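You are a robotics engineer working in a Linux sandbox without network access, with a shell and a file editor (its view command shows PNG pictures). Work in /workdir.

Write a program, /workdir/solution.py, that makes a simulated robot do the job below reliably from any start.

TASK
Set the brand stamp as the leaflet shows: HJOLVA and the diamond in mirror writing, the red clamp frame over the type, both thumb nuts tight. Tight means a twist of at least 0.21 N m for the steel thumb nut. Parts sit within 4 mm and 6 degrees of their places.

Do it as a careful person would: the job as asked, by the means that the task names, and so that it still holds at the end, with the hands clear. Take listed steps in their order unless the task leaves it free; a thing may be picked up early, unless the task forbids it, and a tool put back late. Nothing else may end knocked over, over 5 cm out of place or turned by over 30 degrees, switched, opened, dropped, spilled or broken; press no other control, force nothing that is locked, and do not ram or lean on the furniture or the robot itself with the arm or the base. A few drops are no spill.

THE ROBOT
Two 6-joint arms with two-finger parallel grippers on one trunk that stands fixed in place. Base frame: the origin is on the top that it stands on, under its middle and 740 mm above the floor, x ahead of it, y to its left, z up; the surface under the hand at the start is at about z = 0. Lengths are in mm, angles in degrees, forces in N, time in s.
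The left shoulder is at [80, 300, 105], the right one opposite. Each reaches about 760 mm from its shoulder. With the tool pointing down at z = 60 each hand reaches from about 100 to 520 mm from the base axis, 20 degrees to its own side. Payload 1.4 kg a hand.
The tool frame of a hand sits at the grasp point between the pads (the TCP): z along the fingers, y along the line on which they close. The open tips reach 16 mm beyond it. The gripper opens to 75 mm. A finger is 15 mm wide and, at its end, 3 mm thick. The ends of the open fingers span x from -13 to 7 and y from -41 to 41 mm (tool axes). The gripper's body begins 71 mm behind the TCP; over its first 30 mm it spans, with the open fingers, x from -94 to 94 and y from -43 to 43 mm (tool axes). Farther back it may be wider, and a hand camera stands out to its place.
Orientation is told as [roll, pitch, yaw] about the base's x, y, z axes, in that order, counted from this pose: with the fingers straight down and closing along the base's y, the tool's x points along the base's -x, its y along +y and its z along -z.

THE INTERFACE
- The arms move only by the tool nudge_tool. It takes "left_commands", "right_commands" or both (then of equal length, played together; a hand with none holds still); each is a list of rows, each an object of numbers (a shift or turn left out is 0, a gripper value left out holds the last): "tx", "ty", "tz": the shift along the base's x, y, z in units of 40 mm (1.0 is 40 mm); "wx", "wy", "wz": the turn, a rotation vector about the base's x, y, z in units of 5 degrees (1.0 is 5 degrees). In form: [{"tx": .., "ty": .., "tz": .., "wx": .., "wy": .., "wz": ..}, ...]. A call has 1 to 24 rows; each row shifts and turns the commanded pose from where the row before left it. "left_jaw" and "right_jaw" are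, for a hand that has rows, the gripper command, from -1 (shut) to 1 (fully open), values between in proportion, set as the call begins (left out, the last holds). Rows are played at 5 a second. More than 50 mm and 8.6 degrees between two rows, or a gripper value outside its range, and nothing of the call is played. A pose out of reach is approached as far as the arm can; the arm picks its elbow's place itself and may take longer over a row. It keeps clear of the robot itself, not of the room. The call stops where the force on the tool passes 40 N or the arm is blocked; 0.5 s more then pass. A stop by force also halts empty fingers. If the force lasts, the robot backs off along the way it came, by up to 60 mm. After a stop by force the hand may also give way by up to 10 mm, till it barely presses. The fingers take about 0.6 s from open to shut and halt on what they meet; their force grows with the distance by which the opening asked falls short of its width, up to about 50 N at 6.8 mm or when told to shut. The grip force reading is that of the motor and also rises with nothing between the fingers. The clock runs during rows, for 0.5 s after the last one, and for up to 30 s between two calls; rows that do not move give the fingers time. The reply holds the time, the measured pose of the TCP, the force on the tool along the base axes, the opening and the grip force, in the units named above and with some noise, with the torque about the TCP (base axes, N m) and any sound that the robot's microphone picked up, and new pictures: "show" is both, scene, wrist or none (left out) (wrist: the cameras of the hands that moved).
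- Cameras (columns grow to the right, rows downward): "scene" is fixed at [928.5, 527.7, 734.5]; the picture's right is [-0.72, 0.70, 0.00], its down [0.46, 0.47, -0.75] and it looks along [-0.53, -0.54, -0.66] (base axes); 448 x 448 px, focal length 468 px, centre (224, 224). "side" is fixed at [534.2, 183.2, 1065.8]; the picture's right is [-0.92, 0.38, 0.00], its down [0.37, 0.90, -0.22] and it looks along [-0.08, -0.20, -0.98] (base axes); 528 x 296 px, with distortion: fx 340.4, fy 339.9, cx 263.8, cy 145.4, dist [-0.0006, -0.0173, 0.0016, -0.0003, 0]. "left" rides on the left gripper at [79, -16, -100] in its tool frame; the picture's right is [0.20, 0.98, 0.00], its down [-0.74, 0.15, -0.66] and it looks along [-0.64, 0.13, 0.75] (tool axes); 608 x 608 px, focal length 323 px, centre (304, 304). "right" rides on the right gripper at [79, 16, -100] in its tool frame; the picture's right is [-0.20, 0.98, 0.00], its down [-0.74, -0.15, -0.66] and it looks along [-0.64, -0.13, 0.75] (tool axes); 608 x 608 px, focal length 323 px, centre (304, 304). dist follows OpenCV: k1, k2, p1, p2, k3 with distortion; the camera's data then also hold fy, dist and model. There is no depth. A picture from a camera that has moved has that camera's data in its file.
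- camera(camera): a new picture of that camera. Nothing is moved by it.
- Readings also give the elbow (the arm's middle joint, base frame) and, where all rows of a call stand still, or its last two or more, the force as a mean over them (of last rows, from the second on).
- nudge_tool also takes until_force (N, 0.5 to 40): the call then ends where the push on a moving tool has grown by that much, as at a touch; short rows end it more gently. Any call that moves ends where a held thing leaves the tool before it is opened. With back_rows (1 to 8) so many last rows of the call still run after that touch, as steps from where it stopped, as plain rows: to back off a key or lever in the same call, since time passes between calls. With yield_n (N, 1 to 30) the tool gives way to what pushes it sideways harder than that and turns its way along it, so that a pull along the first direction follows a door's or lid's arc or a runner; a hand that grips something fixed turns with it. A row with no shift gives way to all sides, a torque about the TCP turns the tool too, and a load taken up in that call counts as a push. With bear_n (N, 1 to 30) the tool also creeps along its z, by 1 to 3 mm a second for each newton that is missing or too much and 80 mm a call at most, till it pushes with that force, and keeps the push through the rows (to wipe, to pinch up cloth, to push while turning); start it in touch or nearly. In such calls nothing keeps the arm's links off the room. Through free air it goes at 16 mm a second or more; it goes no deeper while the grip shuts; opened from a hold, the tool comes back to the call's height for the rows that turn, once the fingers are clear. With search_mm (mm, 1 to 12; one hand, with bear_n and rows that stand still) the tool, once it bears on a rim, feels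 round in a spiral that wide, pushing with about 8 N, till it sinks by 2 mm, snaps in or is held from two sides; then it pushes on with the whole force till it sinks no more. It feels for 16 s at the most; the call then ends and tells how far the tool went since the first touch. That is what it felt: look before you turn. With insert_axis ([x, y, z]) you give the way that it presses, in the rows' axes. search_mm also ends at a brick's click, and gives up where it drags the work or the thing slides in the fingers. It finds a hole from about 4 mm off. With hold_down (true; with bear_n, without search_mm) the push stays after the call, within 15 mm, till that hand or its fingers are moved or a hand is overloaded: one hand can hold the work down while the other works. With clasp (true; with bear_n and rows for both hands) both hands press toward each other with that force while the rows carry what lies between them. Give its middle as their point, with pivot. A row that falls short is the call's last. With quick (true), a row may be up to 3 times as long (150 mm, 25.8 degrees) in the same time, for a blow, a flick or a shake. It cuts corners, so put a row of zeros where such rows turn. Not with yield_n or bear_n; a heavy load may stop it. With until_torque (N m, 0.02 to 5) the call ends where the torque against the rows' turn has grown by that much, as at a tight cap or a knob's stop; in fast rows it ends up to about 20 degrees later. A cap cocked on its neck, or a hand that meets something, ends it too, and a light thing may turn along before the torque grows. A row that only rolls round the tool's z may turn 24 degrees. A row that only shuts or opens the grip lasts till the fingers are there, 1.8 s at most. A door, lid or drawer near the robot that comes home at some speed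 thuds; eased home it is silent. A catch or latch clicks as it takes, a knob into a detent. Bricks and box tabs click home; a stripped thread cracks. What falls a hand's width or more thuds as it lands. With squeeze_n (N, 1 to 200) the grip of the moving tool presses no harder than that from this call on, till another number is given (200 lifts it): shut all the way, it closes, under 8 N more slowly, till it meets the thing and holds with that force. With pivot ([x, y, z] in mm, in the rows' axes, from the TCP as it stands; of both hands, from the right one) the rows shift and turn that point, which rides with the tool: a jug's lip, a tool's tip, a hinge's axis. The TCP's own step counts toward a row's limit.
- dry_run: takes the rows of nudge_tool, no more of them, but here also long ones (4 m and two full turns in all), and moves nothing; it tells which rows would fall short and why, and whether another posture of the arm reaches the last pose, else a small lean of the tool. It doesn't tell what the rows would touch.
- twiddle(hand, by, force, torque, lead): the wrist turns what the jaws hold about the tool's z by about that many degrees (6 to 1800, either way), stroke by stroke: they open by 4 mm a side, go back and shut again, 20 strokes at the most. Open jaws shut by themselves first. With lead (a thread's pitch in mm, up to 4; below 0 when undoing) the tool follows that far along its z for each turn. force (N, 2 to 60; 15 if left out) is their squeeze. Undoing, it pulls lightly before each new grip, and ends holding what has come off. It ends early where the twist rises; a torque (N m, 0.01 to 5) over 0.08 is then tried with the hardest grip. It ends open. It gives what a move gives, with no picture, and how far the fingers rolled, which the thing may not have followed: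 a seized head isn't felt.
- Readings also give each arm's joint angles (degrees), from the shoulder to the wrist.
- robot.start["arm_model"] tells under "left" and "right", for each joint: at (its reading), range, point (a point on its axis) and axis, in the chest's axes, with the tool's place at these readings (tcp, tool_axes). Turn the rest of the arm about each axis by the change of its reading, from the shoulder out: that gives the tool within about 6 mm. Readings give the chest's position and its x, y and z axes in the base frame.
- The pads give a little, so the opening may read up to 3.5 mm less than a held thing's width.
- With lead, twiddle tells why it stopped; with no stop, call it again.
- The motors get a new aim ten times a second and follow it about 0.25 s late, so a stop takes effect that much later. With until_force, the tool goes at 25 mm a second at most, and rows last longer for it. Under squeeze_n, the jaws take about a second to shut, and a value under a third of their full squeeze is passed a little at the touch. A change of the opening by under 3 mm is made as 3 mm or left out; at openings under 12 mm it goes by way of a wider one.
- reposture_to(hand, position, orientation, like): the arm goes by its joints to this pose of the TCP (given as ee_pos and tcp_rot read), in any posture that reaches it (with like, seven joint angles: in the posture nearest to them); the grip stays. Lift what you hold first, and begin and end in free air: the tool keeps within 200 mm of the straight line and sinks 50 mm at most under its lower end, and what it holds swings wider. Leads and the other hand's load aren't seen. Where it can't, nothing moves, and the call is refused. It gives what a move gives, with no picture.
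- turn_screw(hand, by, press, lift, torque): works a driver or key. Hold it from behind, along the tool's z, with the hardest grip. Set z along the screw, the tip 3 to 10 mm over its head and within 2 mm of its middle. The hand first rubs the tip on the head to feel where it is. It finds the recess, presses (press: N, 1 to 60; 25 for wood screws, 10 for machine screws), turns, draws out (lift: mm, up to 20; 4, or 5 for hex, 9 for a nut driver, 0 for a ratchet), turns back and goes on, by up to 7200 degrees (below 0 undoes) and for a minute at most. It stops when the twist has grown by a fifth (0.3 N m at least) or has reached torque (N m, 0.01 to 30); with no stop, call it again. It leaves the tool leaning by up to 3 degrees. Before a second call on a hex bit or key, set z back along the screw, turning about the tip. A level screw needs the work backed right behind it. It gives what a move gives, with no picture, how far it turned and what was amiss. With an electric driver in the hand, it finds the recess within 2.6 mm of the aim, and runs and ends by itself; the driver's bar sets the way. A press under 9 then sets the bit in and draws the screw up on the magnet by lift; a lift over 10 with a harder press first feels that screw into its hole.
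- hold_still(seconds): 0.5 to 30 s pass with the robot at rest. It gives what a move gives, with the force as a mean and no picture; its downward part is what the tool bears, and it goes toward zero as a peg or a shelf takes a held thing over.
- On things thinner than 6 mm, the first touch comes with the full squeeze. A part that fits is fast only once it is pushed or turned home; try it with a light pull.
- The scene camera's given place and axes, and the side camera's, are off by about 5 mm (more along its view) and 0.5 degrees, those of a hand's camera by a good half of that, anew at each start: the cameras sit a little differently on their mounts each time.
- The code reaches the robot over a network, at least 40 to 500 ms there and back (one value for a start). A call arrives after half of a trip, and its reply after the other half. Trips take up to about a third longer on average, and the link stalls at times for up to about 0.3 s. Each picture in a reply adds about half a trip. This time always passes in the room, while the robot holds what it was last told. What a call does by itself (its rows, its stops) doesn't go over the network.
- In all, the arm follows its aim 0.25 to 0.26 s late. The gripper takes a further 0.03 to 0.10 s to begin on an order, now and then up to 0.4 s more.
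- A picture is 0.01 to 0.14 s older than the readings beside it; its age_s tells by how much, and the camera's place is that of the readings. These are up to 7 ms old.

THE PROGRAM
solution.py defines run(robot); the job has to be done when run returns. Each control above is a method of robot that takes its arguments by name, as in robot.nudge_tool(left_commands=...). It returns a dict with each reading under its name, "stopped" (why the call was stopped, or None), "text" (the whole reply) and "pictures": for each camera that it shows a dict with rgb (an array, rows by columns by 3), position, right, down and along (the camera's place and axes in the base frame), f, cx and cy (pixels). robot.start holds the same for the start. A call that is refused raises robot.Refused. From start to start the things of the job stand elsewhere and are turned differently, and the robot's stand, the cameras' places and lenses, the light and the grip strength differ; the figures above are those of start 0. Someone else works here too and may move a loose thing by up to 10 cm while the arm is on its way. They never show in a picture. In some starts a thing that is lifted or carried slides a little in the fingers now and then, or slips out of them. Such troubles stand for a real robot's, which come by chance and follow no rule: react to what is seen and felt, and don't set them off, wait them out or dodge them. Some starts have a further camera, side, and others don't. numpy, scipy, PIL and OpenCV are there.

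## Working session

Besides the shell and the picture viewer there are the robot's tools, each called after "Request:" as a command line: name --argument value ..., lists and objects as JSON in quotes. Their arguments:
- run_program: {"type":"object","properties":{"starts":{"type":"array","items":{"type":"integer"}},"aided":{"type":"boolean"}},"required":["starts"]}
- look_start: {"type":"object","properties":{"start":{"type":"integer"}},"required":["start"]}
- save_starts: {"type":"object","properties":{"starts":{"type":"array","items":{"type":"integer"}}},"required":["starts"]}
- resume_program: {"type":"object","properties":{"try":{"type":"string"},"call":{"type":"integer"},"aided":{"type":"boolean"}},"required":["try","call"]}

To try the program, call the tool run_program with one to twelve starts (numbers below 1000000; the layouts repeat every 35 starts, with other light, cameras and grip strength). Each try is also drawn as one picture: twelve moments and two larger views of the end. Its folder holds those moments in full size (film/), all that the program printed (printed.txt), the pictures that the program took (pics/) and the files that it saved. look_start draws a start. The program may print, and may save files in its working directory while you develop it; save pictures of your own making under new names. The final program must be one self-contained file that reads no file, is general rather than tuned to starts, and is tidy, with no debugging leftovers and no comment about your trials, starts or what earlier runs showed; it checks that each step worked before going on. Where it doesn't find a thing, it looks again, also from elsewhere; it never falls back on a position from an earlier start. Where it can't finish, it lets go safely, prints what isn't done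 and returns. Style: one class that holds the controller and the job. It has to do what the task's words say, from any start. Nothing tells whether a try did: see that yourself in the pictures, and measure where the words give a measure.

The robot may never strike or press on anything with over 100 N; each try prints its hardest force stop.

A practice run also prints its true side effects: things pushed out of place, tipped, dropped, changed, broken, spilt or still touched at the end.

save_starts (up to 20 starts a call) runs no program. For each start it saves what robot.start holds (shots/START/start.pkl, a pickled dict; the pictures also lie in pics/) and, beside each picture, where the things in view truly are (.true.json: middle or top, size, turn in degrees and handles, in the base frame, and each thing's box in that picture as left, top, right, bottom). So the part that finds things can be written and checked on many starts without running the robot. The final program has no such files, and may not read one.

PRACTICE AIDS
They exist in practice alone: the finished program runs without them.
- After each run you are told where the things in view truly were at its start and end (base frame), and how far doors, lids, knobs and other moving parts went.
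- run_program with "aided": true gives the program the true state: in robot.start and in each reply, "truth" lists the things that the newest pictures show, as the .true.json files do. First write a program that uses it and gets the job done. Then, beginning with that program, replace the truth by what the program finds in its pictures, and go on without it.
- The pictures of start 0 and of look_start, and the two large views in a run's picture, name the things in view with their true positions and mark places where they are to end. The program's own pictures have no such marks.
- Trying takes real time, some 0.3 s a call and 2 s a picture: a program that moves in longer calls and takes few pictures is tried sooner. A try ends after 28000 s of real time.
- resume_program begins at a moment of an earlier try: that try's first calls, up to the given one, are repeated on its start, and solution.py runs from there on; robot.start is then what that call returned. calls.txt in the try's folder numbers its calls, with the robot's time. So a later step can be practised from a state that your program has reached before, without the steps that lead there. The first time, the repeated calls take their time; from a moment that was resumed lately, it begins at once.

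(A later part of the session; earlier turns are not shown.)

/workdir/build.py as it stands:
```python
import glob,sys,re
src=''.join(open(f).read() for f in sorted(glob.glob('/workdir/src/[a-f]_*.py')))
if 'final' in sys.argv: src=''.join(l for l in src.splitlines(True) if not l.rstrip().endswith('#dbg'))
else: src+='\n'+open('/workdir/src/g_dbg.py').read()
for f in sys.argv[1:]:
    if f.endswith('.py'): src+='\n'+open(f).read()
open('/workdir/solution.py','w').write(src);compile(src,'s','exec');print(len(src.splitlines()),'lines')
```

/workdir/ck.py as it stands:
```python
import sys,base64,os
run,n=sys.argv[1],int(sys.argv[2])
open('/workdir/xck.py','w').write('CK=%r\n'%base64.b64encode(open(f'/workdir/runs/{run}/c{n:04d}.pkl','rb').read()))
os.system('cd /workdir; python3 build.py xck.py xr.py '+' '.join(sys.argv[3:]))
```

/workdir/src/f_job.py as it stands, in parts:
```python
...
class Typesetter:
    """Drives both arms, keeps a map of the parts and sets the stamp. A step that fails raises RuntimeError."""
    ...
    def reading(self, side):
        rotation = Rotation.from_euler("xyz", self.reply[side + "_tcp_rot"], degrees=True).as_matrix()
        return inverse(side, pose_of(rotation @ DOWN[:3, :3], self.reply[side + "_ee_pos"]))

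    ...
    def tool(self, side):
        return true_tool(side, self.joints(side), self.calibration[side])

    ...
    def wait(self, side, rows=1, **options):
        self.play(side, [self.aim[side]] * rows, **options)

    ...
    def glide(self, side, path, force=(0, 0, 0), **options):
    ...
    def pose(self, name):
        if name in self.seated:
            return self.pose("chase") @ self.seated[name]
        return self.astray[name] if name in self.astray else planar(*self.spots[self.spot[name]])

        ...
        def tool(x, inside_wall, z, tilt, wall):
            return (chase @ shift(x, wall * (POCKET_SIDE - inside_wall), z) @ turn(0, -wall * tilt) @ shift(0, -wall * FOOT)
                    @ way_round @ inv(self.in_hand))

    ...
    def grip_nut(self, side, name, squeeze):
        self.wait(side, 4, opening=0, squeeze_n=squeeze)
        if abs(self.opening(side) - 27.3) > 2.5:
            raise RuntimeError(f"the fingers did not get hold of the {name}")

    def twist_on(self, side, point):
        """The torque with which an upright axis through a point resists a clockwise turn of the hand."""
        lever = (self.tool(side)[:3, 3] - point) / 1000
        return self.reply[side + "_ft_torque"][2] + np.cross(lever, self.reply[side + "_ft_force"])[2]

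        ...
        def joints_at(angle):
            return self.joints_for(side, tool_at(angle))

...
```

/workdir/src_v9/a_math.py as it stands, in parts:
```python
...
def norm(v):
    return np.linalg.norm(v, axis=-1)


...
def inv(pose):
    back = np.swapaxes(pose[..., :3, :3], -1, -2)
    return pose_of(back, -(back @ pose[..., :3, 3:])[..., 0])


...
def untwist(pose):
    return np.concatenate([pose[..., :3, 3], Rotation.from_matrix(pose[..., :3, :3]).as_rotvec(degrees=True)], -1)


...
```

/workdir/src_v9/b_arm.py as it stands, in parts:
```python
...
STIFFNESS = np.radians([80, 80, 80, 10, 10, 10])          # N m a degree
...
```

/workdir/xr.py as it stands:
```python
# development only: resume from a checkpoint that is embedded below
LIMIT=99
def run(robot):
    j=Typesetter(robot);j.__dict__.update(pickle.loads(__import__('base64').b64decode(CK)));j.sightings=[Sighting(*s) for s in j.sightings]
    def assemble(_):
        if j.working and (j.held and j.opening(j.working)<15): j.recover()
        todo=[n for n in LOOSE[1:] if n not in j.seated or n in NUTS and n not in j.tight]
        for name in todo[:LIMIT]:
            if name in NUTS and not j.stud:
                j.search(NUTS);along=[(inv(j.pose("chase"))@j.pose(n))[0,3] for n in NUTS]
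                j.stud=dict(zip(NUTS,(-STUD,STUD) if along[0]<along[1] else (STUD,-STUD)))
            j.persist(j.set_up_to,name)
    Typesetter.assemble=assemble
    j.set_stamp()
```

Request:
run_program --starts '[61,62,63,64,66,69,70,71,72,73,74,75]' --aided true

```text
start 61: the program ran to its end; ended at 1414 s after 732 calls; force stops 0; side effects: none; picture: runs/036_start61/film.png
truly, at the start (base frame, mm): stamp chase middle [400.0, 37.0, 20.0], turned 132.0 degrees; diamond type middle [329.0, -9.0, 18.0], turned -125.0 degrees; letter a type middle [480.0, -214.0, 18.0], turned -152.0 degrees; letter v type middle [179.0, -51.0, 18.0], turned 85.0 degrees; letter l type middle [612.0, -351.0, 18.0], turned -21.0 degrees; letter o type middle [59.0, 129.0, 18.0], turned -18.0 degrees; letter j type middle [407.0, -209.0, 18.0], turned 94.0 degrees; letter h type middle [219.0, 84.0, 18.0], turned 90.0 degrees; clamp frame middle [380.0, -328.0, 5.0], turned -52.0 degrees; steel thumb nut middle [148.0, 39.0, 6.0], turned -30.0 degrees; steel thumb nut middle [586.0, -184.0, 6.0], turned -117.0 degrees; leaflet middle [573.0, 127.0, 133.0], turned -49.0 degrees
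truly, at the end (base frame, mm): stamp chase middle [400.0, 36.0, 20.0], turned 132.0 degrees; diamond type middle [451.0, -20.0, 28.0], turned -48.0 degrees; letter a type middle [436.0, -3.0, 28.0], turned 132.0 degrees; letter v type middle [417.0, 18.0, 28.0], turned 132.0 degrees; letter l type middle [401.0, 36.0, 28.0], turned 132.0 degrees; letter o type middle [385.0, 54.0, 28.0], turned -48.0 degrees; letter j type middle [369.0, 72.0, 28.0], turned 132.0 degrees; letter h type middle [353.0, 89.0, 28.0], turned 132.0 degrees; clamp frame middle [400.0, 37.0, 23.0], turned 132.0 degrees; steel thumb nut middle [321.0, 126.0, 33.0], turned 9.0 degrees; steel thumb nut middle [480.0, -53.0, 33.0], turned -148.0 degrees; leaflet middle [573.0, 127.0, 133.0], turned -49.0 degrees
Trying again: the nut 1 does not sit in the fingers as it should.
The stamp is set.

start 62: the program ran to its end; ended at 1318 s after 705 calls; force stops 0; side effects: none; picture: runs/036_start62/film.png
truly, at the start (base frame, mm): stamp chase middle [330.0, 50.0, 20.0], turned -90.0 degrees; diamond type middle [438.0, -5.0, 18.0], turned -104.0 degrees; letter a type middle [396.0, -245.0, 18.0], turned -11.0 degrees; letter v type middle [183.0, 288.0, 18.0], turned -123.0 degrees; letter l type middle [475.0, 107.0, 18.0], turned -29.0 degrees; letter o type middle [92.0, 18.0, 18.0], turned 54.0 degrees; letter j type middle [104.0, -167.0, 18.0], turned -102.0 degrees; letter h type middle [293.0, 261.0, 18.0], turned -177.0 degrees; clamp frame middle [219.0, 16.0, 5.0], turned -78.0 degrees; steel thumb nut middle [312.0, 394.0, 6.0], turned 9.0 degrees; steel thumb nut middle [236.0, -354.0, 6.0], turned -93.0 degrees; leaflet middle [610.0, 138.0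, 133.0], turned -89.0 degrees; trial roll middle [640.0, -500.0, 49.0], turned -130.0 degrees
truly, at the end (base frame, mm): stamp chase middle [330.0, 50.0, 20.0], turned -90.0 degrees; diamond type middle [330.0, 126.0, 28.0], turned -90.0 degrees; letter a type middle [330.0, 103.0, 28.0], turned -90.0 degrees; letter v type middle [330.0, 75.0, 28.0], turned -90.0 degrees; letter l type middle [330.0, 51.0, 28.0], turned -90.0 degrees; letter o type middle [330.0, 26.0, 28.0], turned 90.0 degrees; letter j type middle [330.0, 2.0, 28.0], turned -90.0 degrees; letter h type middle [330.0, -20.0, 28.0], turned 90.0 degrees; clamp frame middle [329.0, 50.0, 23.0], turned -90.0 degrees; steel thumb nut middle [330.0, 170.0, 33.0], turned -103.0 degrees; leaflet middle [610.0, 138.0, 133.0], turned -89.0 degrees
The stamp is set.

start 63: the program ran to its end; ended at 1394 s after 691 calls; force stops 0; side effects: none; picture: runs/036_start63/film.png
truly, at the start (base frame, mm): stamp chase middle [363.0, 50.0, 20.0], turned -84.0 degrees; diamond type middle [207.0, -125.0, 18.0], turned 60.0 degrees; letter a type middle [330.0, -172.0, 18.0], turned 55.0 degrees; letter v type middle [459.0, 39.0, 18.0], turned 158.0 degrees; letter l type middle [316.0, -277.0, 18.0], turned 124.0 degrees; letter o type middle [328.0, 273.0, 18.0], turned 107.0 degrees; letter j type middle [155.0, 4.0, 18.0], turned 23.0 degrees; letter h type middle [457.0, 116.0, 18.0], turned -174.0 degrees; clamp frame middle [265.0, 50.0, 5.0], turned -90.0 degrees; steel thumb nut middle [185.0, 160.0, 6.0], turned -137.0 degrees; steel thumb nut middle [485.0, -201.0, 6.0], turned -82.0 degrees; leaflet middle [609.0, 62.0, 133.0], turned -88.0 degrees; trial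 roll middle [690.0, -500.0, 49.0], turned -130.0 degrees
truly, at the end (base frame, mm): stamp chase middle [363.0, 50.0, 20.0], turned -84.0 degrees; diamond type middle [355.0, 126.0, 28.0], turned 96.0 degrees; letter a type middle [358.0, 103.0, 28.0], turned -84.0 degrees; letter v type middle [361.0, 75.0, 28.0], turned -84.0 degrees; letter l type middle [363.0, 52.0, 28.0], turned -84.0 degrees; letter o type middle [366.0, 27.0, 28.0], turned 96.0 degrees; letter j type middle [368.0, 3.0, 28.0], turned -84.0 degrees; letter h type middle [371.0, -20.0, 28.0], turned 96.0 degrees; clamp frame middle [363.0, 49.0, 23.0], turned -84.0 degrees; steel thumb nut middle [351.0, 170.0, 33.0], turned -31.0 degrees; steel thumb nut middle [376.0, -69.0, 33.0], turned -63.0 degrees; leaflet middle [609.0, 62.0, 133.0], turned -88.0 degrees
Trying again: the A was not seen under the hand.
Trying again: the L does not sit in the fingers as it should.
The stamp is set.

start 64: the program ran to its end; ended at 1457 s after 710 calls; force stops 0; side effects: none; picture: runs/036_start64/film.png
truly, at the start (base frame, mm): stamp chase middle [438.0, 115.0, 20.0], turned -134.0 degrees; diamond type middle [161.0, 225.0, 18.0], turned 18.0 degrees; letter a type middle [427.0, -30.0, 18.0], turned 108.0 degrees; letter v type middle [495.0, 13.0, 18.0], turned -77.0 degrees; letter l type middle [245.0, 137.0, 18.0], turned -167.0 degrees; letter o type middle [681.0, 208.0, 18.0], turned -24.0 degrees; letter j type middle [251.0, -20.0, 18.0], turned 152.0 degrees; letter h type middle [592.0, 156.0, 18.0], turned 42.0 degrees; clamp frame middle [409.0, 368.0, 5.0], turned -169.0 degrees; steel thumb nut middle [542.0, 307.0, 6.0], turned -87.0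 degrees; steel thumb nut middle [287.0, -121.0, 6.0], turned -36.0 degrees; trial roll middle [276.0, -488.0, 49.0], turned -175.0 degrees; leaflet middle [653.0, -38.0, 133.0], turned -139.0 degrees
truly, at the end (base frame, mm): stamp chase middle [438.0, 116.0, 20.0], turned -134.0 degrees; diamond type middle [490.0, 171.0, 28.0], turned -134.0 degrees; letter a type middle [474.0, 154.0, 28.0], turned -134.0 degrees; letter v type middle [455.0, 134.0, 28.0], turned -134.0 degrees; letter l type middle [438.0, 117.0, 28.0], turned -134.0 degrees; letter o type middle [421.0, 98.0, 28.0], turned -134.0 degrees; letter j type middle [405.0, 81.0, 28.0], turned -134.0 degrees; letter h type middle [389.0, 64.0, 28.0], turned 46.0 degrees; clamp frame middle [438.0, 116.0, 23.0], turned -134.0 degrees; steel thumb nut middle [521.0, 202.0, 33.0], turned -103.0 degrees; steel thumb nut middle [355.0, 29.0, 33.0], turned -7.0 degrees; trial roll middle [276.0, -488.0, 49.0], turned -175.0 degrees
Trying again: the O does not sit in the fingers as it should.
The stamp is set.

start 66: the program ran to its end; ended at 1383 s after 676 calls; force stops 0; side effects: none; picture: runs/036_start66/film.png
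truly, at the start (base frame, mm): stamp chase middle [406.0, 71.0, 20.0], turned -90.0 degrees; diamond type middle [348.0, -362.0, 18.0], turned 49.0 degrees; letter a type middle [529.0, -185.0, 18.0], turned -59.0 degrees; letter v type middle [314.0, 296.0, 18.0], turned 131.0 degrees; letter l type middle [236.0, -135.0, 18.0], turned 28.0 degrees; letter o type middle [151.0, 192.0, 18.0], turned -84.0 degrees; letter j type middle [170.0, -217.0, 18.0], turned -9.0 degrees; letter h type middle [492.0, 196.0, 18.0], turned 133.0 degrees; clamp frame middle [276.0, 44.0, 5.0], turned -101.0 degrees; steel thumb nut middle [170.0, 54.0, 6.0], turned 163.0 degrees; steel thumb nut middle [138.0, -134.0, 6.0], turned -58.0 degrees; leaflet middle [640.0, 75.0, 133.0], turned -91.0 degrees; trial roll middle [690.0, -500.0, 49.0], turned -130.0 degrees
truly, at the end (base frame, mm): stamp chase middle [406.0, 71.0, 20.0], turned -90.0 degrees; diamond type middle [406.0, 147.0, 28.0], turned 90.0 degrees; letter a type middle [406.0, 124.0, 28.0], turned -90.0 degrees; letter v type middle [406.0, 96.0, 28.0], turned -90.0 degrees; letter l type middle [406.0, 72.0, 28.0], turned -90.0 degrees; letter o type middle [406.0, 47.0, 28.0], turned -90.0 degrees; letter j type middle [406.0, 23.0, 28.0], turned -90.0 degrees; letter h type middle [406.0, 1.0, 28.0], turned 90.0 degrees; clamp frame middle [405.0, 71.0, 23.0], turned -90.0 degrees; steel thumb nut middle [407.0, 191.0, 33.0], turned -135.0 degrees; steel thumb nut middle [406.0, -49.0, 33.0], turned -34.0 degrees
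The stamp is set.

start 69: the program ran to its end; ended at 1830 s after 821 calls; force stops 0; side effects: none; picture: runs/036_start69/film.png
truly, at the start (base frame, mm): stamp chase middle [468.0, -94.0, 20.0], turned -174.0 degrees; diamond type middle [277.0, -245.0, 18.0], turned -9.0 degrees; letter a type middle [137.0, -32.0, 18.0], turned 86.0 degrees; letter v type middle [588.0, -191.0, 18.0], turned -37.0 degrees; letter l type middle [124.0, -116.0, 18.0], turned -98.0 degrees; letter o type middle [676.0, -93.0, 18.0], turned -76.0 degrees; letter j type middle [370.0, 179.0, 18.0], turned 14.0 degrees; letter h type middle [598.0, 107.0, 18.0], turned 135.0 degrees; clamp frame middle [505.0, 24.0, 5.0], turned 176.0 degrees; steel thumb nut middle [466.0, 152.0, 6.0], turned 122.0 degrees; steel thumb nut middle [242.0, 128.0, 6.0], turned -18.0 degrees; leaflet middle [571.0, -342.0, 133.0], turned -178.0 degrees
truly, at the end (base frame, mm): stamp chase middle [468.0, -94.0, 20.0], turned -174.0 degrees; diamond type middle [543.0, -86.0, 28.0], turned 6.0 degrees; letter a type middle [520.0, -88.0, 28.0], turned -174.0 degrees; letter v type middle [493.0, -91.0, 28.0], turned -174.0 degrees; letter l type middle [469.0, -94.0, 28.0], turned -174.0 degrees; letter o type middle [444.0, -96.0, 28.0], turned -174.0 degrees; letter j type middle [420.0, -99.0, 28.0], turned -174.0 degrees; letter h type middle [396.0, -101.0, 28.0], turned -174.0 degrees; clamp frame middle [467.0, -95.0, 23.0], turned -174.0 degrees; steel thumb nut middle [587.0, -82.0, 33.0], turned 106.0 degrees; steel thumb nut middle [348.0, -106.0, 33.0], turned -102.0 degrees; leaflet middle [571.0, -342.0, 133.0], turned -178.0 degrees; trial roll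 middle [-100.0, -390.0, 49.0], turned 140.0 degrees
Trying again: the right arm was stopped: stopped in row 13 (right hand): the held thing left the tool; the commanded pose is now the measured one.
Trying again: the right arm was stopped: stopped in row 11 (right hand): the held thing left the tool; the commanded pose is now the measured one.
The stamp is set.

start 70: the program ran to its end; ended at 1571 s after 817 calls; force stops 0; side effects: none; picture: runs/036_start70/film.png
truly, at the start (base frame, mm): stamp chase middle [644.0, -152.0, 20.0], turned -10.0 degrees; diamond type middle [263.0, -133.0, 18.0], turned 11.0 degrees; letter a type middle [594.0, 17.0, 18.0], turned -3.0 degrees; letter v type middle [550.0, 146.0, 18.0], turned -149.0 degrees; letter l type middle [37.0, -141.0, 18.0], turned -72.0 degrees; letter o type middle [656.0, 87.0, 18.0], turned -126.0 degrees; letter j type middle [403.0, -183.0, 18.0], turned 174.0 degrees; letter h type middle [367.0, -99.0, 18.0], turned -84.0 degrees; clamp frame middle [368.0, 87.0, 5.0], turned -1.0 degrees; steel thumb nut middle [474.0, -45.0, 6.0], turned -89.0 degrees; steel thumb nut middle [80.0, 0.0, 6.0], turned -148.0 degrees; leaflet middle [411.0, -351.0, 133.0], turned -177.0 degrees
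truly, at the end (base frame, mm): stamp chase middle [396.0, -115.0, 20.0], turned -14.0 degrees; diamond type middle [322.0, -97.0, 28.0], turned -14.0 degrees; letter a type middle [345.0, -102.0, 28.0], turned -14.0 degrees; letter v type middle [372.0, -109.0, 28.0], turned -14.0 degrees; letter l type middle [395.0, -115.0, 28.0], turned -14.0 degrees; letter o type middle [419.0, -121.0, 28.0], turned 166.0 degrees; letter j type middle [443.0, -127.0, 28.0], turned -14.0 degrees; letter h type middle [465.0, -133.0, 28.0], turned 165.0 degrees; clamp frame middle [395.0, -115.0, 23.0], turned -14.0 degrees; steel thumb nut middle [513.0, -144.0, 33.0], turned -96.0 degrees; steel thumb nut middle [280.0, -86.0, 33.0], turned 8.0 degrees; leaflet middle [411.0, -351.0, 133.0], turned -177.0 degrees; trial roll middle [-100.0, -390.0, 49.0], turned 140.0 degrees
Trying again: the right hand would come too close to the robot.
The stamp is set.

start 71: the program ran to its end; ended at 1263 s after 656 calls; force stops 0; side effects: none; picture: runs/036_start71/film.png
truly, at the start (base frame, mm): stamp chase middle [382.0, 43.0, 20.0], turned -90.0 degrees; diamond type middle [333.0, -362.0, 18.0], turned -162.0 degrees; letter a type middle [447.0, -221.0, 18.0], turned 70.0 degrees; letter v type middle [373.0, 314.0, 18.0], turned -141.0 degrees; letter l type middle [193.0, -100.0, 18.0], turned 11.0 degrees; letter o type middle [266.0, 228.0, 18.0], turned 29.0 degrees; letter j type middle [478.0, -9.0, 18.0], turned 32.0 degrees; letter h type middle [422.0, 411.0, 18.0], turned -152.0 degrees; clamp frame middle [138.0, 94.0, 5.0], turned 3.0 degrees; steel thumb nut middle [395.0, 253.0, 6.0], turned 80.0 degrees; steel thumb nut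 middle [229.0, 13.0, 6.0], turned 83.0 degrees; trial roll middle [690.0, -500.0, 49.0], turned -130.0 degrees; leaflet middle [657.0, 20.0, 133.0], turned -88.0 degrees
truly, at the end (base frame, mm): stamp chase middle [382.0, 43.0, 20.0], turned -90.0 degrees; diamond type middle [382.0, 119.0, 28.0], turned -90.0 degrees; letter a type middle [382.0, 96.0, 28.0], turned -90.0 degrees; letter v type middle [382.0, 68.0, 28.0], turned -90.0 degrees; letter l type middle [382.0, 44.0, 28.0], turned -90.0 degrees; letter o type middle [381.0, 19.0, 28.0], turned -90.0 degrees; letter j type middle [381.0, -5.0, 28.0], turned -90.0 degrees; clamp frame middle [382.0, 43.0, 23.0], turned 90.0 degrees; steel thumb nut middle [382.0, 163.0, 33.0], turned 67.0 degrees; steel thumb nut middle [382.0, -77.0, 33.0], turned 45.0 degrees
The stamp is set.

start 72: the program ran to its end; ended at 1356 s after 720 calls; force stops 0; side effects: none; picture: runs/036_start72/film.png
truly, at the start (base frame, mm): stamp chase middle [394.0, 69.0, 20.0], turned -104.0 degrees; diamond type middle [522.0, -272.0, 18.0], turned -174.0 degrees; letter a type middle [396.0, -156.0, 18.0], turned 30.0 degrees; letter v type middle [308.0, 320.0, 18.0], turned -150.0 degrees; letter l type middle [270.0, -275.0, 18.0], turned -60.0 degrees; letter o type middle [514.0, 51.0, 18.0], turned 23.0 degrees; letter j type middle [161.0, 38.0, 18.0], turned -109.0 degrees; letter h type middle [374.0, 277.0, 18.0], turned 160.0 degrees; clamp frame middle [270.0, 1.0, 5.0], turned 91.0 degrees; steel thumb nut middle [416.0, 389.0, 6.0], turned 24.0 degrees; steel thumb nut middle [340.0, -169.0, 6.0], turned -106.0 degrees; leaflet middle [649.0, 109.0, 133.0], turned -90.0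 degrees; trial roll middle [690.0, -500.0, 49.0], turned -130.0 degrees
truly, at the end (base frame, mm): stamp chase middle [394.0, 69.0, 20.0], turned -104.0 degrees; diamond type middle [413.0, 143.0, 28.0], turned -104.0 degrees; letter a type middle [407.0, 120.0, 28.0], turned -104.0 degrees; letter v type middle [400.0, 93.0, 28.0], turned -104.0 degrees; letter l type middle [394.0, 70.0, 28.0], turned -104.0 degrees; letter o type middle [388.0, 46.0, 28.0], turned 76.0 degrees; letter j type middle [381.0, 23.0, 28.0], turned -104.0 degrees; letter h type middle [376.0, 1.0, 28.0], turned 76.0 degrees; clamp frame middle [393.0, 68.0, 23.0], turned 76.0 degrees; steel thumb nut middle [424.0, 185.0, 33.0], turned -34.0 degrees; steel thumb nut middle [364.0, -47.0, 33.0], turned -104.0 degrees; leaflet middle [649.0, 109.0, 133.0], turned -90.0 degrees
The stamp is set.

start 73: the program ran to its end; ended at 1589 s after 817 calls; force stops 0; side effects: none; picture: runs/036_start73/film.png
truly, at the start (base frame, mm): stamp chase middle [659.0, 14.0, 20.0], turned 0.0 degrees; diamond type middle [438.0, -39.0, 18.0], turned -40.0 degrees; letter a type middle [359.0, -159.0, 18.0], turned 90.0 degrees; letter v type middle [565.0, -192.0, 18.0], turned 90.0 degrees; letter l type middle [189.0, -114.0, 18.0], turned -115.0 degrees; letter o type middle [522.0, -119.0, 18.0], turned -151.0 degrees; letter j type middle [152.0, -2.0, 18.0], turned 7.0 degrees; letter h type middle [477.0, -205.0, 18.0], turned 80.0 degrees; clamp frame middle [247.0, 93.0, 5.0], turned -170.0 degrees; steel thumb nut middle [474.0, 20.0, 6.0], turned 103.0 degrees; steel thumb nut middle [274.0, -27.0, 6.0], turned -165.0 degrees; leaflet middle [444.0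, -352.0, 133.0], turned -177.0 degrees
truly, at the end (base frame, mm): stamp chase middle [381.0, 125.0, 20.0], turned -22.0 degrees; diamond type middle [311.0, 154.0, 28.0], turned -22.0 degrees; letter a type middle [332.0, 145.0, 28.0], turned -22.0 degrees; letter v type middle [358.0, 134.0, 28.0], turned -22.0 degrees; letter l type middle [380.0, 125.0, 28.0], turned -22.0 degrees; letter o type middle [403.0, 115.0, 28.0], turned -22.0 degrees; letter j type middle [425.0, 106.0, 28.0], turned -22.0 degrees; letter h type middle [446.0, 98.0, 28.0], turned 158.0 degrees; clamp frame middle [380.0, 125.0, 23.0], turned 158.0 degrees; steel thumb nut middle [270.0, 170.0, 33.0], turned 109.0 degrees; steel thumb nut middle [492.0, 79.0, 33.0], turned -133.0 degrees; leaflet middle [444.0, -352.0, 133.0], turned -177.0 degrees; trial roll middle [-100.0, -390.0, 49.0], turned 140.0 degrees
Trying again: the left arm was stopped: stopped in row 12 (left hand): the held thing left the tool; the commanded pose is now the measured one.
Trying again: the left arm was stopped: stopped in row 6 (left hand): the held thing left the tool; the commanded pose is now the measured one.
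Trying again: the left arm was stopped: stopped in row 13 (left hand): the held thing left the tool; the commanded pose is now the measured one.
The stamp is set.

start 74: the program ran to its end; ended at 1740 s after 808 calls; force stops 0; side effects: none; picture: runs/036_start74/film.png
truly, at the start (base frame, mm): stamp chase middle [323.0, 69.0, 20.0], turned -96.0 degrees; diamond type middle [480.0, -113.0, 18.0], turned -116.0 degrees; letter a type middle [131.0, -28.0, 18.0], turned 92.0 degrees; letter v type middle [450.0, 219.0, 18.0], turned 147.0 degrees; letter l type middle [257.0, -133.0, 18.0], turned 89.0 degrees; letter o type middle [344.0, 479.0, 18.0], turned -51.0 degrees; letter j type middle [447.0, -4.0, 18.0], turned 53.0 degrees; letter h type middle [160.0, 365.0, 18.0], turned -56.0 degrees; clamp frame middle [215.0, 100.0, 5.0], turned -90.0 degrees; steel thumb nut middle [427.0, 149.0, 6.0], turned -117.0 degrees; steel thumb nut middle [333.0, -118.0, 6.0], turned -60.0 degrees; leaflet middle [591.0, 145.0, 133.0], turned -89.0 degrees; trial roll middle [640.0, -450.0, 49.0], turned -130.0 degrees
truly, at the end (base frame, mm): stamp chase middle [323.0, 69.0, 20.0], turned -96.0 degrees; diamond type middle [331.0, 144.0, 28.0], turned -96.0 degrees; letter a type middle [329.0, 121.0, 28.0], turned -96.0 degrees; letter v type middle [326.0, 94.0, 28.0], turned -96.0 degrees; letter l type middle [323.0, 70.0, 28.0], turned -96.0 degrees; letter o type middle [320.0, 45.0, 28.0], turned -96.0 degrees; letter j type middle [318.0, 21.0, 28.0], turned -96.0 degrees; letter h type middle [315.0, -2.0, 28.0], turned 84.0 degrees; clamp frame middle [323.0, 69.0, 23.0], turned -96.0 degrees; steel thumb nut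 middle [336.0, 188.0, 33.0], turned -116.0 degrees; steel thumb nut middle [310.0, -51.0, 33.0], turned -64.0 degrees; leaflet middle [591.0, 145.0, 133.0], turned -89.0 degrees; trial roll middle [640.0, -450.0, 49.0], turned -130.0 degrees
Trying again: the A was not seen under the hand.
Trying again: the left arm was stopped: stopped in row 7 (left hand): the held thing left the tool; the commanded pose is now the measured one.
Trying again: the left arm was stopped: stopped in row 7 (left hand): the held thing left the tool; the commanded pose is now the measured one.
The stamp is set.

start 75: the program ran to its end; ended at 1216 s after 647 calls; force stops 0; side effects: none; picture: runs/036_start75/film.png
truly, at the start (base frame, mm): stamp chase middle [397.0, 107.0, 20.0], turned -94.0 degrees; diamond type middle [315.0, -132.0, 18.0], turned 168.0 degrees; letter a type middle [450.0, -196.0, 18.0], turned 150.0 degrees; letter v type middle [355.0, 469.0, 18.0], turned 71.0 degrees; letter l type middle [425.0, -137.0, 18.0], turned -71.0 degrees; letter o type middle [436.0, 357.0, 18.0], turned 73.0 degrees; letter j type middle [233.0, -108.0, 18.0], turned 64.0 degrees; letter h type middle [480.0, 292.0, 18.0], turned -14.0 degrees; clamp frame middle [212.0, 207.0, 5.0], turned 116.0 degrees; steel thumb nut middle [238.0, 404.0, 6.0], turned -88.0 degrees; steel thumb nut middle [304.0, -33.0, 6.0], turned 86.0 degrees; trial roll middle [690.0, -400.0, 49.0], turned -130.0 degrees
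truly, at the end (base frame, mm): stamp chase middle [397.0, 107.0, 20.0], turned -94.0 degrees; diamond type middle [402.0, 183.0, 28.0], turned 86.0 degrees; letter a type middle [400.0, 159.0, 28.0], turned -94.0 degrees; letter v type middle [399.0, 132.0, 28.0], turned -94.0 degrees; letter l type middle [397.0, 108.0, 28.0], turned -94.0 degrees; letter o type middle [395.0, 83.0, 28.0], turned -94.0 degrees; letter j type middle [394.0, 59.0, 28.0], turned -94.0 degrees; letter h type middle [392.0, 36.0, 28.0], turned -94.0 degrees; clamp frame middle [397.0, 107.0, 23.0], turned -94.0 degrees; steel thumb nut middle [405.0, 226.0, 33.0], turned -49.0 degrees; steel thumb nut middle [389.0, -13.0, 33.0], turned 88.0 degrees; leaflet middle [639.0, 169.0, 133.0], turned -93.0 degrees
Trying again: the left arm was stopped: stopped in row 11 (left hand): the held thing left the tool; the commanded pose is now the measured one.
The stamp is set.
```

```bash
cd /workdir; for d in runs/036_*; do echo $d $(grep borne $d/log.txt | sed 's/.*\[ *//' | awk '{printf "%s ",$3}') "| twist" $(grep -A1 twist $d/log.txt | grep -B1 -v twist | grep twist | awk '{printf "%s@%s(%s) ",$4,$3,$5}') "|" $(grep SOUND $d/log.txt | cut -c1-80 | sed 's/SOUND//' | tr '\n' ';' | cut -c1-200); done; grep -A12 "stroke" runs/036_start75/log.txt | tail -42 | cut -c1-130
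```

```text
runs/036_start61 34. 34.2 | twist 0.34@16.5((0.05)) 0.34@12.3((0.01)) |
runs/036_start62 33.9 34.3 | twist 0.38@17.0((0.05)) 0.34@15.4((0.03)) |
runs/036_start63 34.3 33.9 | twist 0.36@14.2((0.07)) 0.39@12.3((0.02)) |
runs/036_start64 33.7 33.9 | twist 0.35@17.5((0.07)) 0.34@14.1((0.07)) |
runs/036_start66 34.2 34.7 | twist 0.35@15.1((0.07)) 0.36@12.9((0.05)) |
runs/036_start69 33.5 34.2 | twist 0.39@15.3((0.07)) 0.37@14.1((0.05)) |
runs/036_start70 33.8 33.1 | twist 0.37@14.1((0.05)) 0.35@18.0((0.03)) |
runs/036_start71 34.4 33.8 | twist 0.36@11.7((0.01)) 0.36@13.5((0.03)) |
runs/036_start72 34.2 33.7 | twist 0.35@15.3((0.05)) 0.34@14.3((0.05)) |
runs/036_start73 34.2 32.5 | twist 0.36@12.9((0.01)) 0.38@14.7((0.05)) |
runs/036_start74 34.3 34. | twist 0.35@11.1((0.01)) 0.35@14.8((0.05)) |
runs/036_start75 33.9 33.4 | twist 0.37@13.5((0.06)) 0.34@11.7((0.04)) |
 826   stroke 11 [-0.02, -0.17, 0.09] [ 0.7  0.2 -0.2  0.1  0.2 -0.3]
 843   STOP the left arm was stopped: stopped in row 14 (left hand): the torque grew by the amount asked; the commanded pose is no
 843   stroke 12 [-0.1, 0.01, -0.01] [ -1.   -0.4   0.8 -14.3  -0.2 -82.3]
 855   twist 9.9 0.27 (0.06)
 857   twist 10.5 0.25 (0.06)
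 858   twist 11.1 0.28 (0.06)
 859   twist 11.7 0.25 (0.06)
 860   twist 12.3 0.27 (0.06)
 861   twist 12.9 0.24 (0.06)
 862   twist 13.5 0.37 (0.06)
 868 look left
 868   saw chase q 0.91 n 88 s 9 
 868   chase [-0.1 -1.   1. ] 0.06 89
 868   seat nut 1 [-1.5  0.7 -2.9  0.  -0.6 -0.1] ray 3.3
 868 CHECKPOINT 475 nut 2
--
 973   stroke 0 [-0.09, 0.18, 0.11] [ 0.3 -1.4  1.5  0.1 -0.3 -0.6]
 991   stroke 1 [-0.06, 0.12, 0.09] [-0.9 -1.2  0.7 -0.  -0.5 -0.8]
1008   stroke 2 [-0.07, 0.15, 0.09] [-2.2 -1.1 -1.  -0.2 -0.7 -0.8]
1029   stroke 3 [-0.05, 0.06, 0.08] [-0.8 -1.3  2.6  0.3 -0.5 -0.8]
1046   stroke 4 [0.09, 0.02, 0.06] [-1.7 -0.7  2.1  0.3 -0.4 -0.8]
1064   stroke 5 [0.08, 0.03, 0.04] [-2.  -0.7  2.5  0.3 -0.4 -0.7]
1081   stroke 6 [0.09, 0.03, 0.07] [-2.8 -0.7  1.3  0.2 -0.3 -1. ]
1099   stroke 7 [-0.05, 0.11, 0.05] [-1.2 -1.5  2.1 -0.1 -0.6 -0.7]
1119   stroke 8 [0.02, 0.1, 0.11] [-0.6 -1.2  3.1  0.3 -0.3 -0.7]
1136   stroke 9 [0.02, 0.07, 0.07] [-2.  -1.   1.3  0.3 -0.4 -0.9]
1153   stroke 10 [-0.02, 0.06, 0.07] [-2.9 -0.8  1.4  0.4 -0.5 -0.9]
1172   stroke 11 [-0.03, 0.17, 0.09] [-0.8 -1.9  4.6  0.2 -0.5 -0.7]
1188   STOP the right arm was stopped: stopped in row 13 (right hand): the torque grew by the amount asked; the commanded pose is 
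1188   stroke 12 [-0.05, -0.04, 0.04] [  -3.    -1.2    1.7  -20.8   -0.3 -118. ]
1199   twist 9.9 0.25 (0.04)
1200   twist 10.5 0.29 (0.04)
1202   twist 11.1 0.30 (0.04)
1203   twist 11.7 0.34 (0.04)
1208 look right
1208   saw chase q 0.98 n 60 s 8 
1208   chase [ 0.7 -0.6  1.7] -0.09 105
1208   seat nut 2 [-1.  -0.9 -3.3 -0.1 -0.2  0.1] ray 3.4
1208 CHECKPOINT 643 None
1216 MAP {'chase': [395.6, 107.9, -93.5]}
1216 CAL left [0.54, 0.34, -0.26, 0.22, -1.55, -6.34, 0.33, 6.94, 0.46, 0.08, -0.49, -1.06, 1.27, -8.92, 0.12, 0.06, 0.04]
1216 CAL right [0.32, 0.61, 0.3, 2.16, -1.22, -2.03, 12.33, 3.27, -0.49, -0.19, -0.98, 1.45, 0.59, -2.38, -0.07, -0.03, -0.06]
```

```bash
cd /workdir; ls x*.py; grep -l -i -E "crack|strip" runs/*/printed.txt runs/*/log.txt runs/*/calls.txt 2>/dev/null | head; grep -n "STIFFNESS\|^FRICTION\|^PLAY\|^DROOP\|^BEND" src/b_arm.py; ls runs | cut -c1-3 | uniq -c | tr '\n' ' '; for f in runs/00[1-9]*/printed.txt; do grep -H -i -c -E "twist|torque" $f; done | grep -v ":0"
```

```text
x1.py
x1st.py
x2.py
x3.py
x4.py
xck.py
xr.py
12:STIFFNESS = np.radians([80, 80, 80, 10, 10, 10])          # N m a degree
13:FRICTION = np.array([.36, .3, 1.1, .82, .87, .73])        # degrees by which a joint trails its aim
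14:FRICTION_BY_LOAD = np.array([0, .12, 0, 0, 0, 0])
15:DROOP = np.array([0, .025, .03, .2, 1, 0])                # degrees a N m that the readings show
16:BEND = np.array([0, .04, .04, .42, 1.22, .19])            # degrees a N m that they do not show
17:PLAY = np.array([.18, .06, .02, .04, .06, .08])
83:    return torques(frames, (frames[-1] @ TOOL)[..., :3, 3], force) / STIFFNESS
      1 003       1 004       2 005       3 006       1 007       1 008       1 009       1 010       1 011       1 012       1 013       6 014       4 015       1 016      10 017      12 018       4 019       4 020       6 021      12 022       1 023       6 024       6 025      12 026       6 027       7 028       1 029       1 030       8 031       1 032       1 033       1 034       1 035      12 036 runs/005_start41/printed.txt:2
runs/005_start6/printed.txt:2
runs/009_start6/printed.txt:2
```

```bash
cd /workdir; cat src/b_arm.py | sed -n 1,104p
```

```text
# ---------------------------------------------------------------- the arms
SIDE = {"left": 1, "right": -1}
FEET = np.array([(60, 300), (60, -300)])
DOWN = turn(1, 180)
TOOL = shift(166.4, 0, -44) @ turn(1, 90)
MOUNT = {"left": twist([78.8, -16.2, -99.8, -34.357, -27.962, 74.714]),
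         "right": twist([78.8, 16.2, -99.8, -29.513, -36.254, 96.824])}
LOW, HIGH = np.array([-115., -35, 4, -88, -88, -118]), np.array([115., 112, 160, 88, 88, 118])
AXES = 2, 1, 1, 1, 2, 0
LINK_MASS = 1.24, .85, .46, .35, .6
LINK_CENTRE = (0, 0, 132), (120, 0, 50), (55, 0, 25), (0, 0, 0), (70, 0, -10)
STIFFNESS = np.radians([80, 80, 80, 10, 10, 10])          # N m a degree
FRICTION = np.array([.36, .3, 1.1, .82, .87, .73])        # degrees by which a joint trails its aim
FRICTION_BY_LOAD = np.array([0, .12, 0, 0, 0, 0])
DROOP = np.array([0, .025, .03, .2, 1, 0])                # degrees a N m that the readings show
BEND = np.array([0, .04, .04, .42, 1.22, .19])            # degrees a N m that they do not show
PLAY = np.array([.18, .06, .02, .04, .06, .08])

# An arm's calibration: joint zeros (6), shift (3) and tilt (2) of its foot, shift (3) and turn (3) of its camera.
CALIBRATION = np.array([0, .35, 0, 0, 0, 0, 0, 0, 0, 0, -.9, 0, 0, 0, 0, 0, 0])
CALIBRATION_SD = np.array([.5, .5, .4, 2, 1.5, 3.5, 12, 12, 6, .35, .4, 2.2, 2.2, 3.5, .2, .2, .2])


def links(side, q):
    q = np.asarray(q, float)
    frames = [shift(60, 300 * SIDE[side], 105) @ turn(2, q[..., 0])]
    for j, offset in enumerate([(20, 0, 0), (0, 0, 264), (245, 0, 60), (74, 0, 0), (0, 0, 0)], 1):
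        frames.append(frames[-1] @ shift(*offset) @ turn(AXES[j], q[..., j] - 90 * (j == 2)))
    return frames


def forward(side, q):
    return links(side, q)[-1] @ TOOL


def inverse(side, pose):
    """Joint angles for a tool pose as the motors read it; NaN out of reach."""
    wrist = pose @ inv(TOOL)
    x, y, z = np.moveaxis(wrist[..., :3, 3] - [60, 300 * SIDE[side], 105], -1, 0)
    q0 = np.degrees(np.arctan2(y, x))
    m = turn(2, -q0) @ wrist
    pitch = np.arctan2(-m[..., 2, 0], m[..., 0, 0])
    out, up = np.hypot(x, y) - 20 - 74 * np.cos(pitch), z + 74 * np.sin(pitch)
    d, upper, fore = np.hypot(out, up), 264, np.hypot(245, 60)
    with np.errstate(invalid="ignore"):
        q1 = np.degrees(np.arctan2(out, up) - np.arccos((d * d + upper ** 2 - fore ** 2) / (2 * d * upper)))
        q2 = np.degrees(np.arccos((d * d - upper ** 2 - fore ** 2) / (2 * upper * fore)) + np.arctan2(60, 245))
    return np.stack([q0, q1, q2, np.degrees(pitch) - q1 - q2 + 90, np.degrees(np.arcsin(np.clip(m[..., 1, 0], -1, 1))),
                     np.degrees(np.arctan2(-m[..., 1, 2], m[..., 1, 1]))], -1)


def leeway(q):
    """Degrees left to the nearest joint limit or to the stretched elbow."""
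    room = np.minimum(np.minimum(q - LOW, HIGH - q).min(-1), (q[..., 2] - 22) / 2)
    return np.nan_to_num(room, nan=-99)


def remoteness(points):
    """How far points lie from the nearer arm's foot."""
    return norm(points[..., None, :2] - FEET).min(-1)


def awkwardness(points):
    """By how much points lie too far from the nearer arm, or too near to it, for an easy grip."""
    return np.maximum(np.abs(remoteness(points) - 355) - 185, 0)


def torques(frames, point, force, joints=6):
    """What a force at a point does to the first joints, in N m."""
    return np.stack([(np.cross(point - f[..., :3, 3], force) * f[..., :3, AXES[j]]).sum(-1) / 1000 * (j < joints)
                     for j, f in enumerate(frames)], -1)


def own_weight(side, q):
    frames = links(side, q)
    return sum(torques(frames, (frames[k] @ shift(*centre))[..., :3, 3], [0, 0, -9.81 * mass], k + 1)
               for k, (mass, centre) in enumerate(zip(LINK_MASS, LINK_CENTRE), 1))


def aim_for_force(side, q, force):
    """How far the aim has to lie beyond the joints for the tool to push with this force."""
    frames = links(side, q)
    return torques(frames, (frames[-1] @ TOOL)[..., :3, 3], force) / STIFFNESS


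def rows_through(tools):
    """The robot's command rows that lead from the first pose through the others."""
    steps = np.c_[np.diff(tools[:, :3, 3], axis=0) / 40, untwist(tools[1:] @ inv(tools[:-1]))[:, 3:] / 5]
    return [dict(zip(("tx", "ty", "tz", "wx", "wy", "wz"), step)) for step in steps.tolist()]


def foot_error(side, calibration):
    foot = shift(60, 300 * SIDE[side])
    return foot @ twist(np.r_[calibration[6:11], 0]) @ inv(foot)


def true_tool(side, q, calibration):
    return foot_error(side, calibration) @ forward(side, q + calibration[:6])


def true_mount(side, calibration):
    return MOUNT[side] @ twist(calibration[11:])
```

```bash
cd /workdir; cat > x6.py <<'E'
# development only: torque against angle of a nut, far beyond tight
def _pull(self, side, name, joints_at, angle):
    def nut():
        c=self.pose(name)[:2,3]
        return [(t.get('yaw'),t['centre'][2]) for t in self.reply.get('truth',[]) if 'nut' in t['name'] and norm(np.array(t['centre'][:2])-c)<25]
    self.glide(side, joints_at(angle - np.arange(2, 9, 2)))
    self.wait(side, 3, show='wrist')
    axis, turned = self.pose(name)[:3, 3], 8
    friction = self.twist_on(side, axis);y0=self.tool(side);self.say('free',friction,nut())
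    self.grip_nut(side, name, 200)
    while turned < 75:
        turned += .6 if turned<22 else 1.5
        self.glide(side, joints_at([angle - turned] * 2), force=[0, 0, -1], show='wrist')
        tw = self.twist_on(side, axis)
        self.say("  twist %.1f %.2f raw %.2f hand %.2f d6 %.2f" % (turned, tw-friction, tw, untwist(self.tool(side)@inv(y0))[5],(self.aim[side]-self.reading(side))[5]*STIFFNESS[5]),nut())
        if tw>1.6: break
    return True
Typesetter.pull_tight=_pull
E
grep "CHECKPOINT.*nut" runs/036_start75/log.txt; python3 ck.py 036_start75 $(grep "CHECKPOINT.*nut 1" runs/036_start75/log.txt | tail -1 | awk '{print $3}') x6.py
```

```text
 496 CHECKPOINT 290 nut 1
 496 CHECKPOINT 290 nut 2
 554 CHECKPOINT 322 nut 1
 868 CHECKPOINT 475 nut 2
 887 CHECKPOINT 486 nut 2
2505 lines
```

Request:
resume_program --try "036_start75" --call 322 --aided true

```text
start 75: the program ran to its end; ended at 1363 s after 454 calls; force stops 0; side effects: none; picture: runs/037_start75/film.png
truly, at the start (base frame, mm): stamp chase middle [397.0, 107.0, 20.0], turned -94.0 degrees; diamond type middle [315.0, -132.0, 18.0], turned 168.0 degrees; letter a type middle [450.0, -196.0, 18.0], turned 150.0 degrees; letter v type middle [355.0, 469.0, 18.0], turned 71.0 degrees; letter l type middle [425.0, -137.0, 18.0], turned -71.0 degrees; letter o type middle [436.0, 357.0, 18.0], turned 73.0 degrees; letter j type middle [233.0, -108.0, 18.0], turned 64.0 degrees; letter h type middle [480.0, 292.0, 18.0], turned -14.0 degrees; clamp frame middle [212.0, 207.0, 5.0], turned 116.0 degrees; steel thumb nut middle [238.0, 404.0, 6.0], turned -88.0 degrees; steel thumb nut middle [304.0, -33.0, 6.0], turned 86.0 degrees; trial roll middle [690.0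, -400.0, 49.0], turned -130.0 degrees
truly, at the end (base frame, mm): stamp chase middle [397.0, 107.0, 20.0], turned -94.0 degrees; diamond type middle [402.0, 183.0, 28.0], turned 86.0 degrees; letter a type middle [400.0, 159.0, 28.0], turned -94.0 degrees; letter v type middle [399.0, 132.0, 28.0], turned -94.0 degrees; letter l type middle [397.0, 108.0, 28.0], turned -94.0 degrees; letter o type middle [395.0, 83.0, 28.0], turned -94.0 degrees; letter j type middle [394.0, 59.0, 28.0], turned -94.0 degrees; letter h type middle [392.0, 36.0, 28.0], turned -94.0 degrees; clamp frame middle [397.0, 107.0, 23.0], turned -94.0 degrees; steel thumb nut middle [405.0, 226.0, 33.0], turned -60.0 degrees; steel thumb nut middle [389.0, -13.0, 33.0], turned 76.0 degrees; leaflet middle [639.0, 169.0, 133.0], turned -93.0 degrees
Trying again: the left arm was stopped: stopped in row 10 (left hand): the held thing left the tool; the commanded pose is now the measured one.
Trying again: the fingers did not get hold of the nut 2.
The stamp is set.
```

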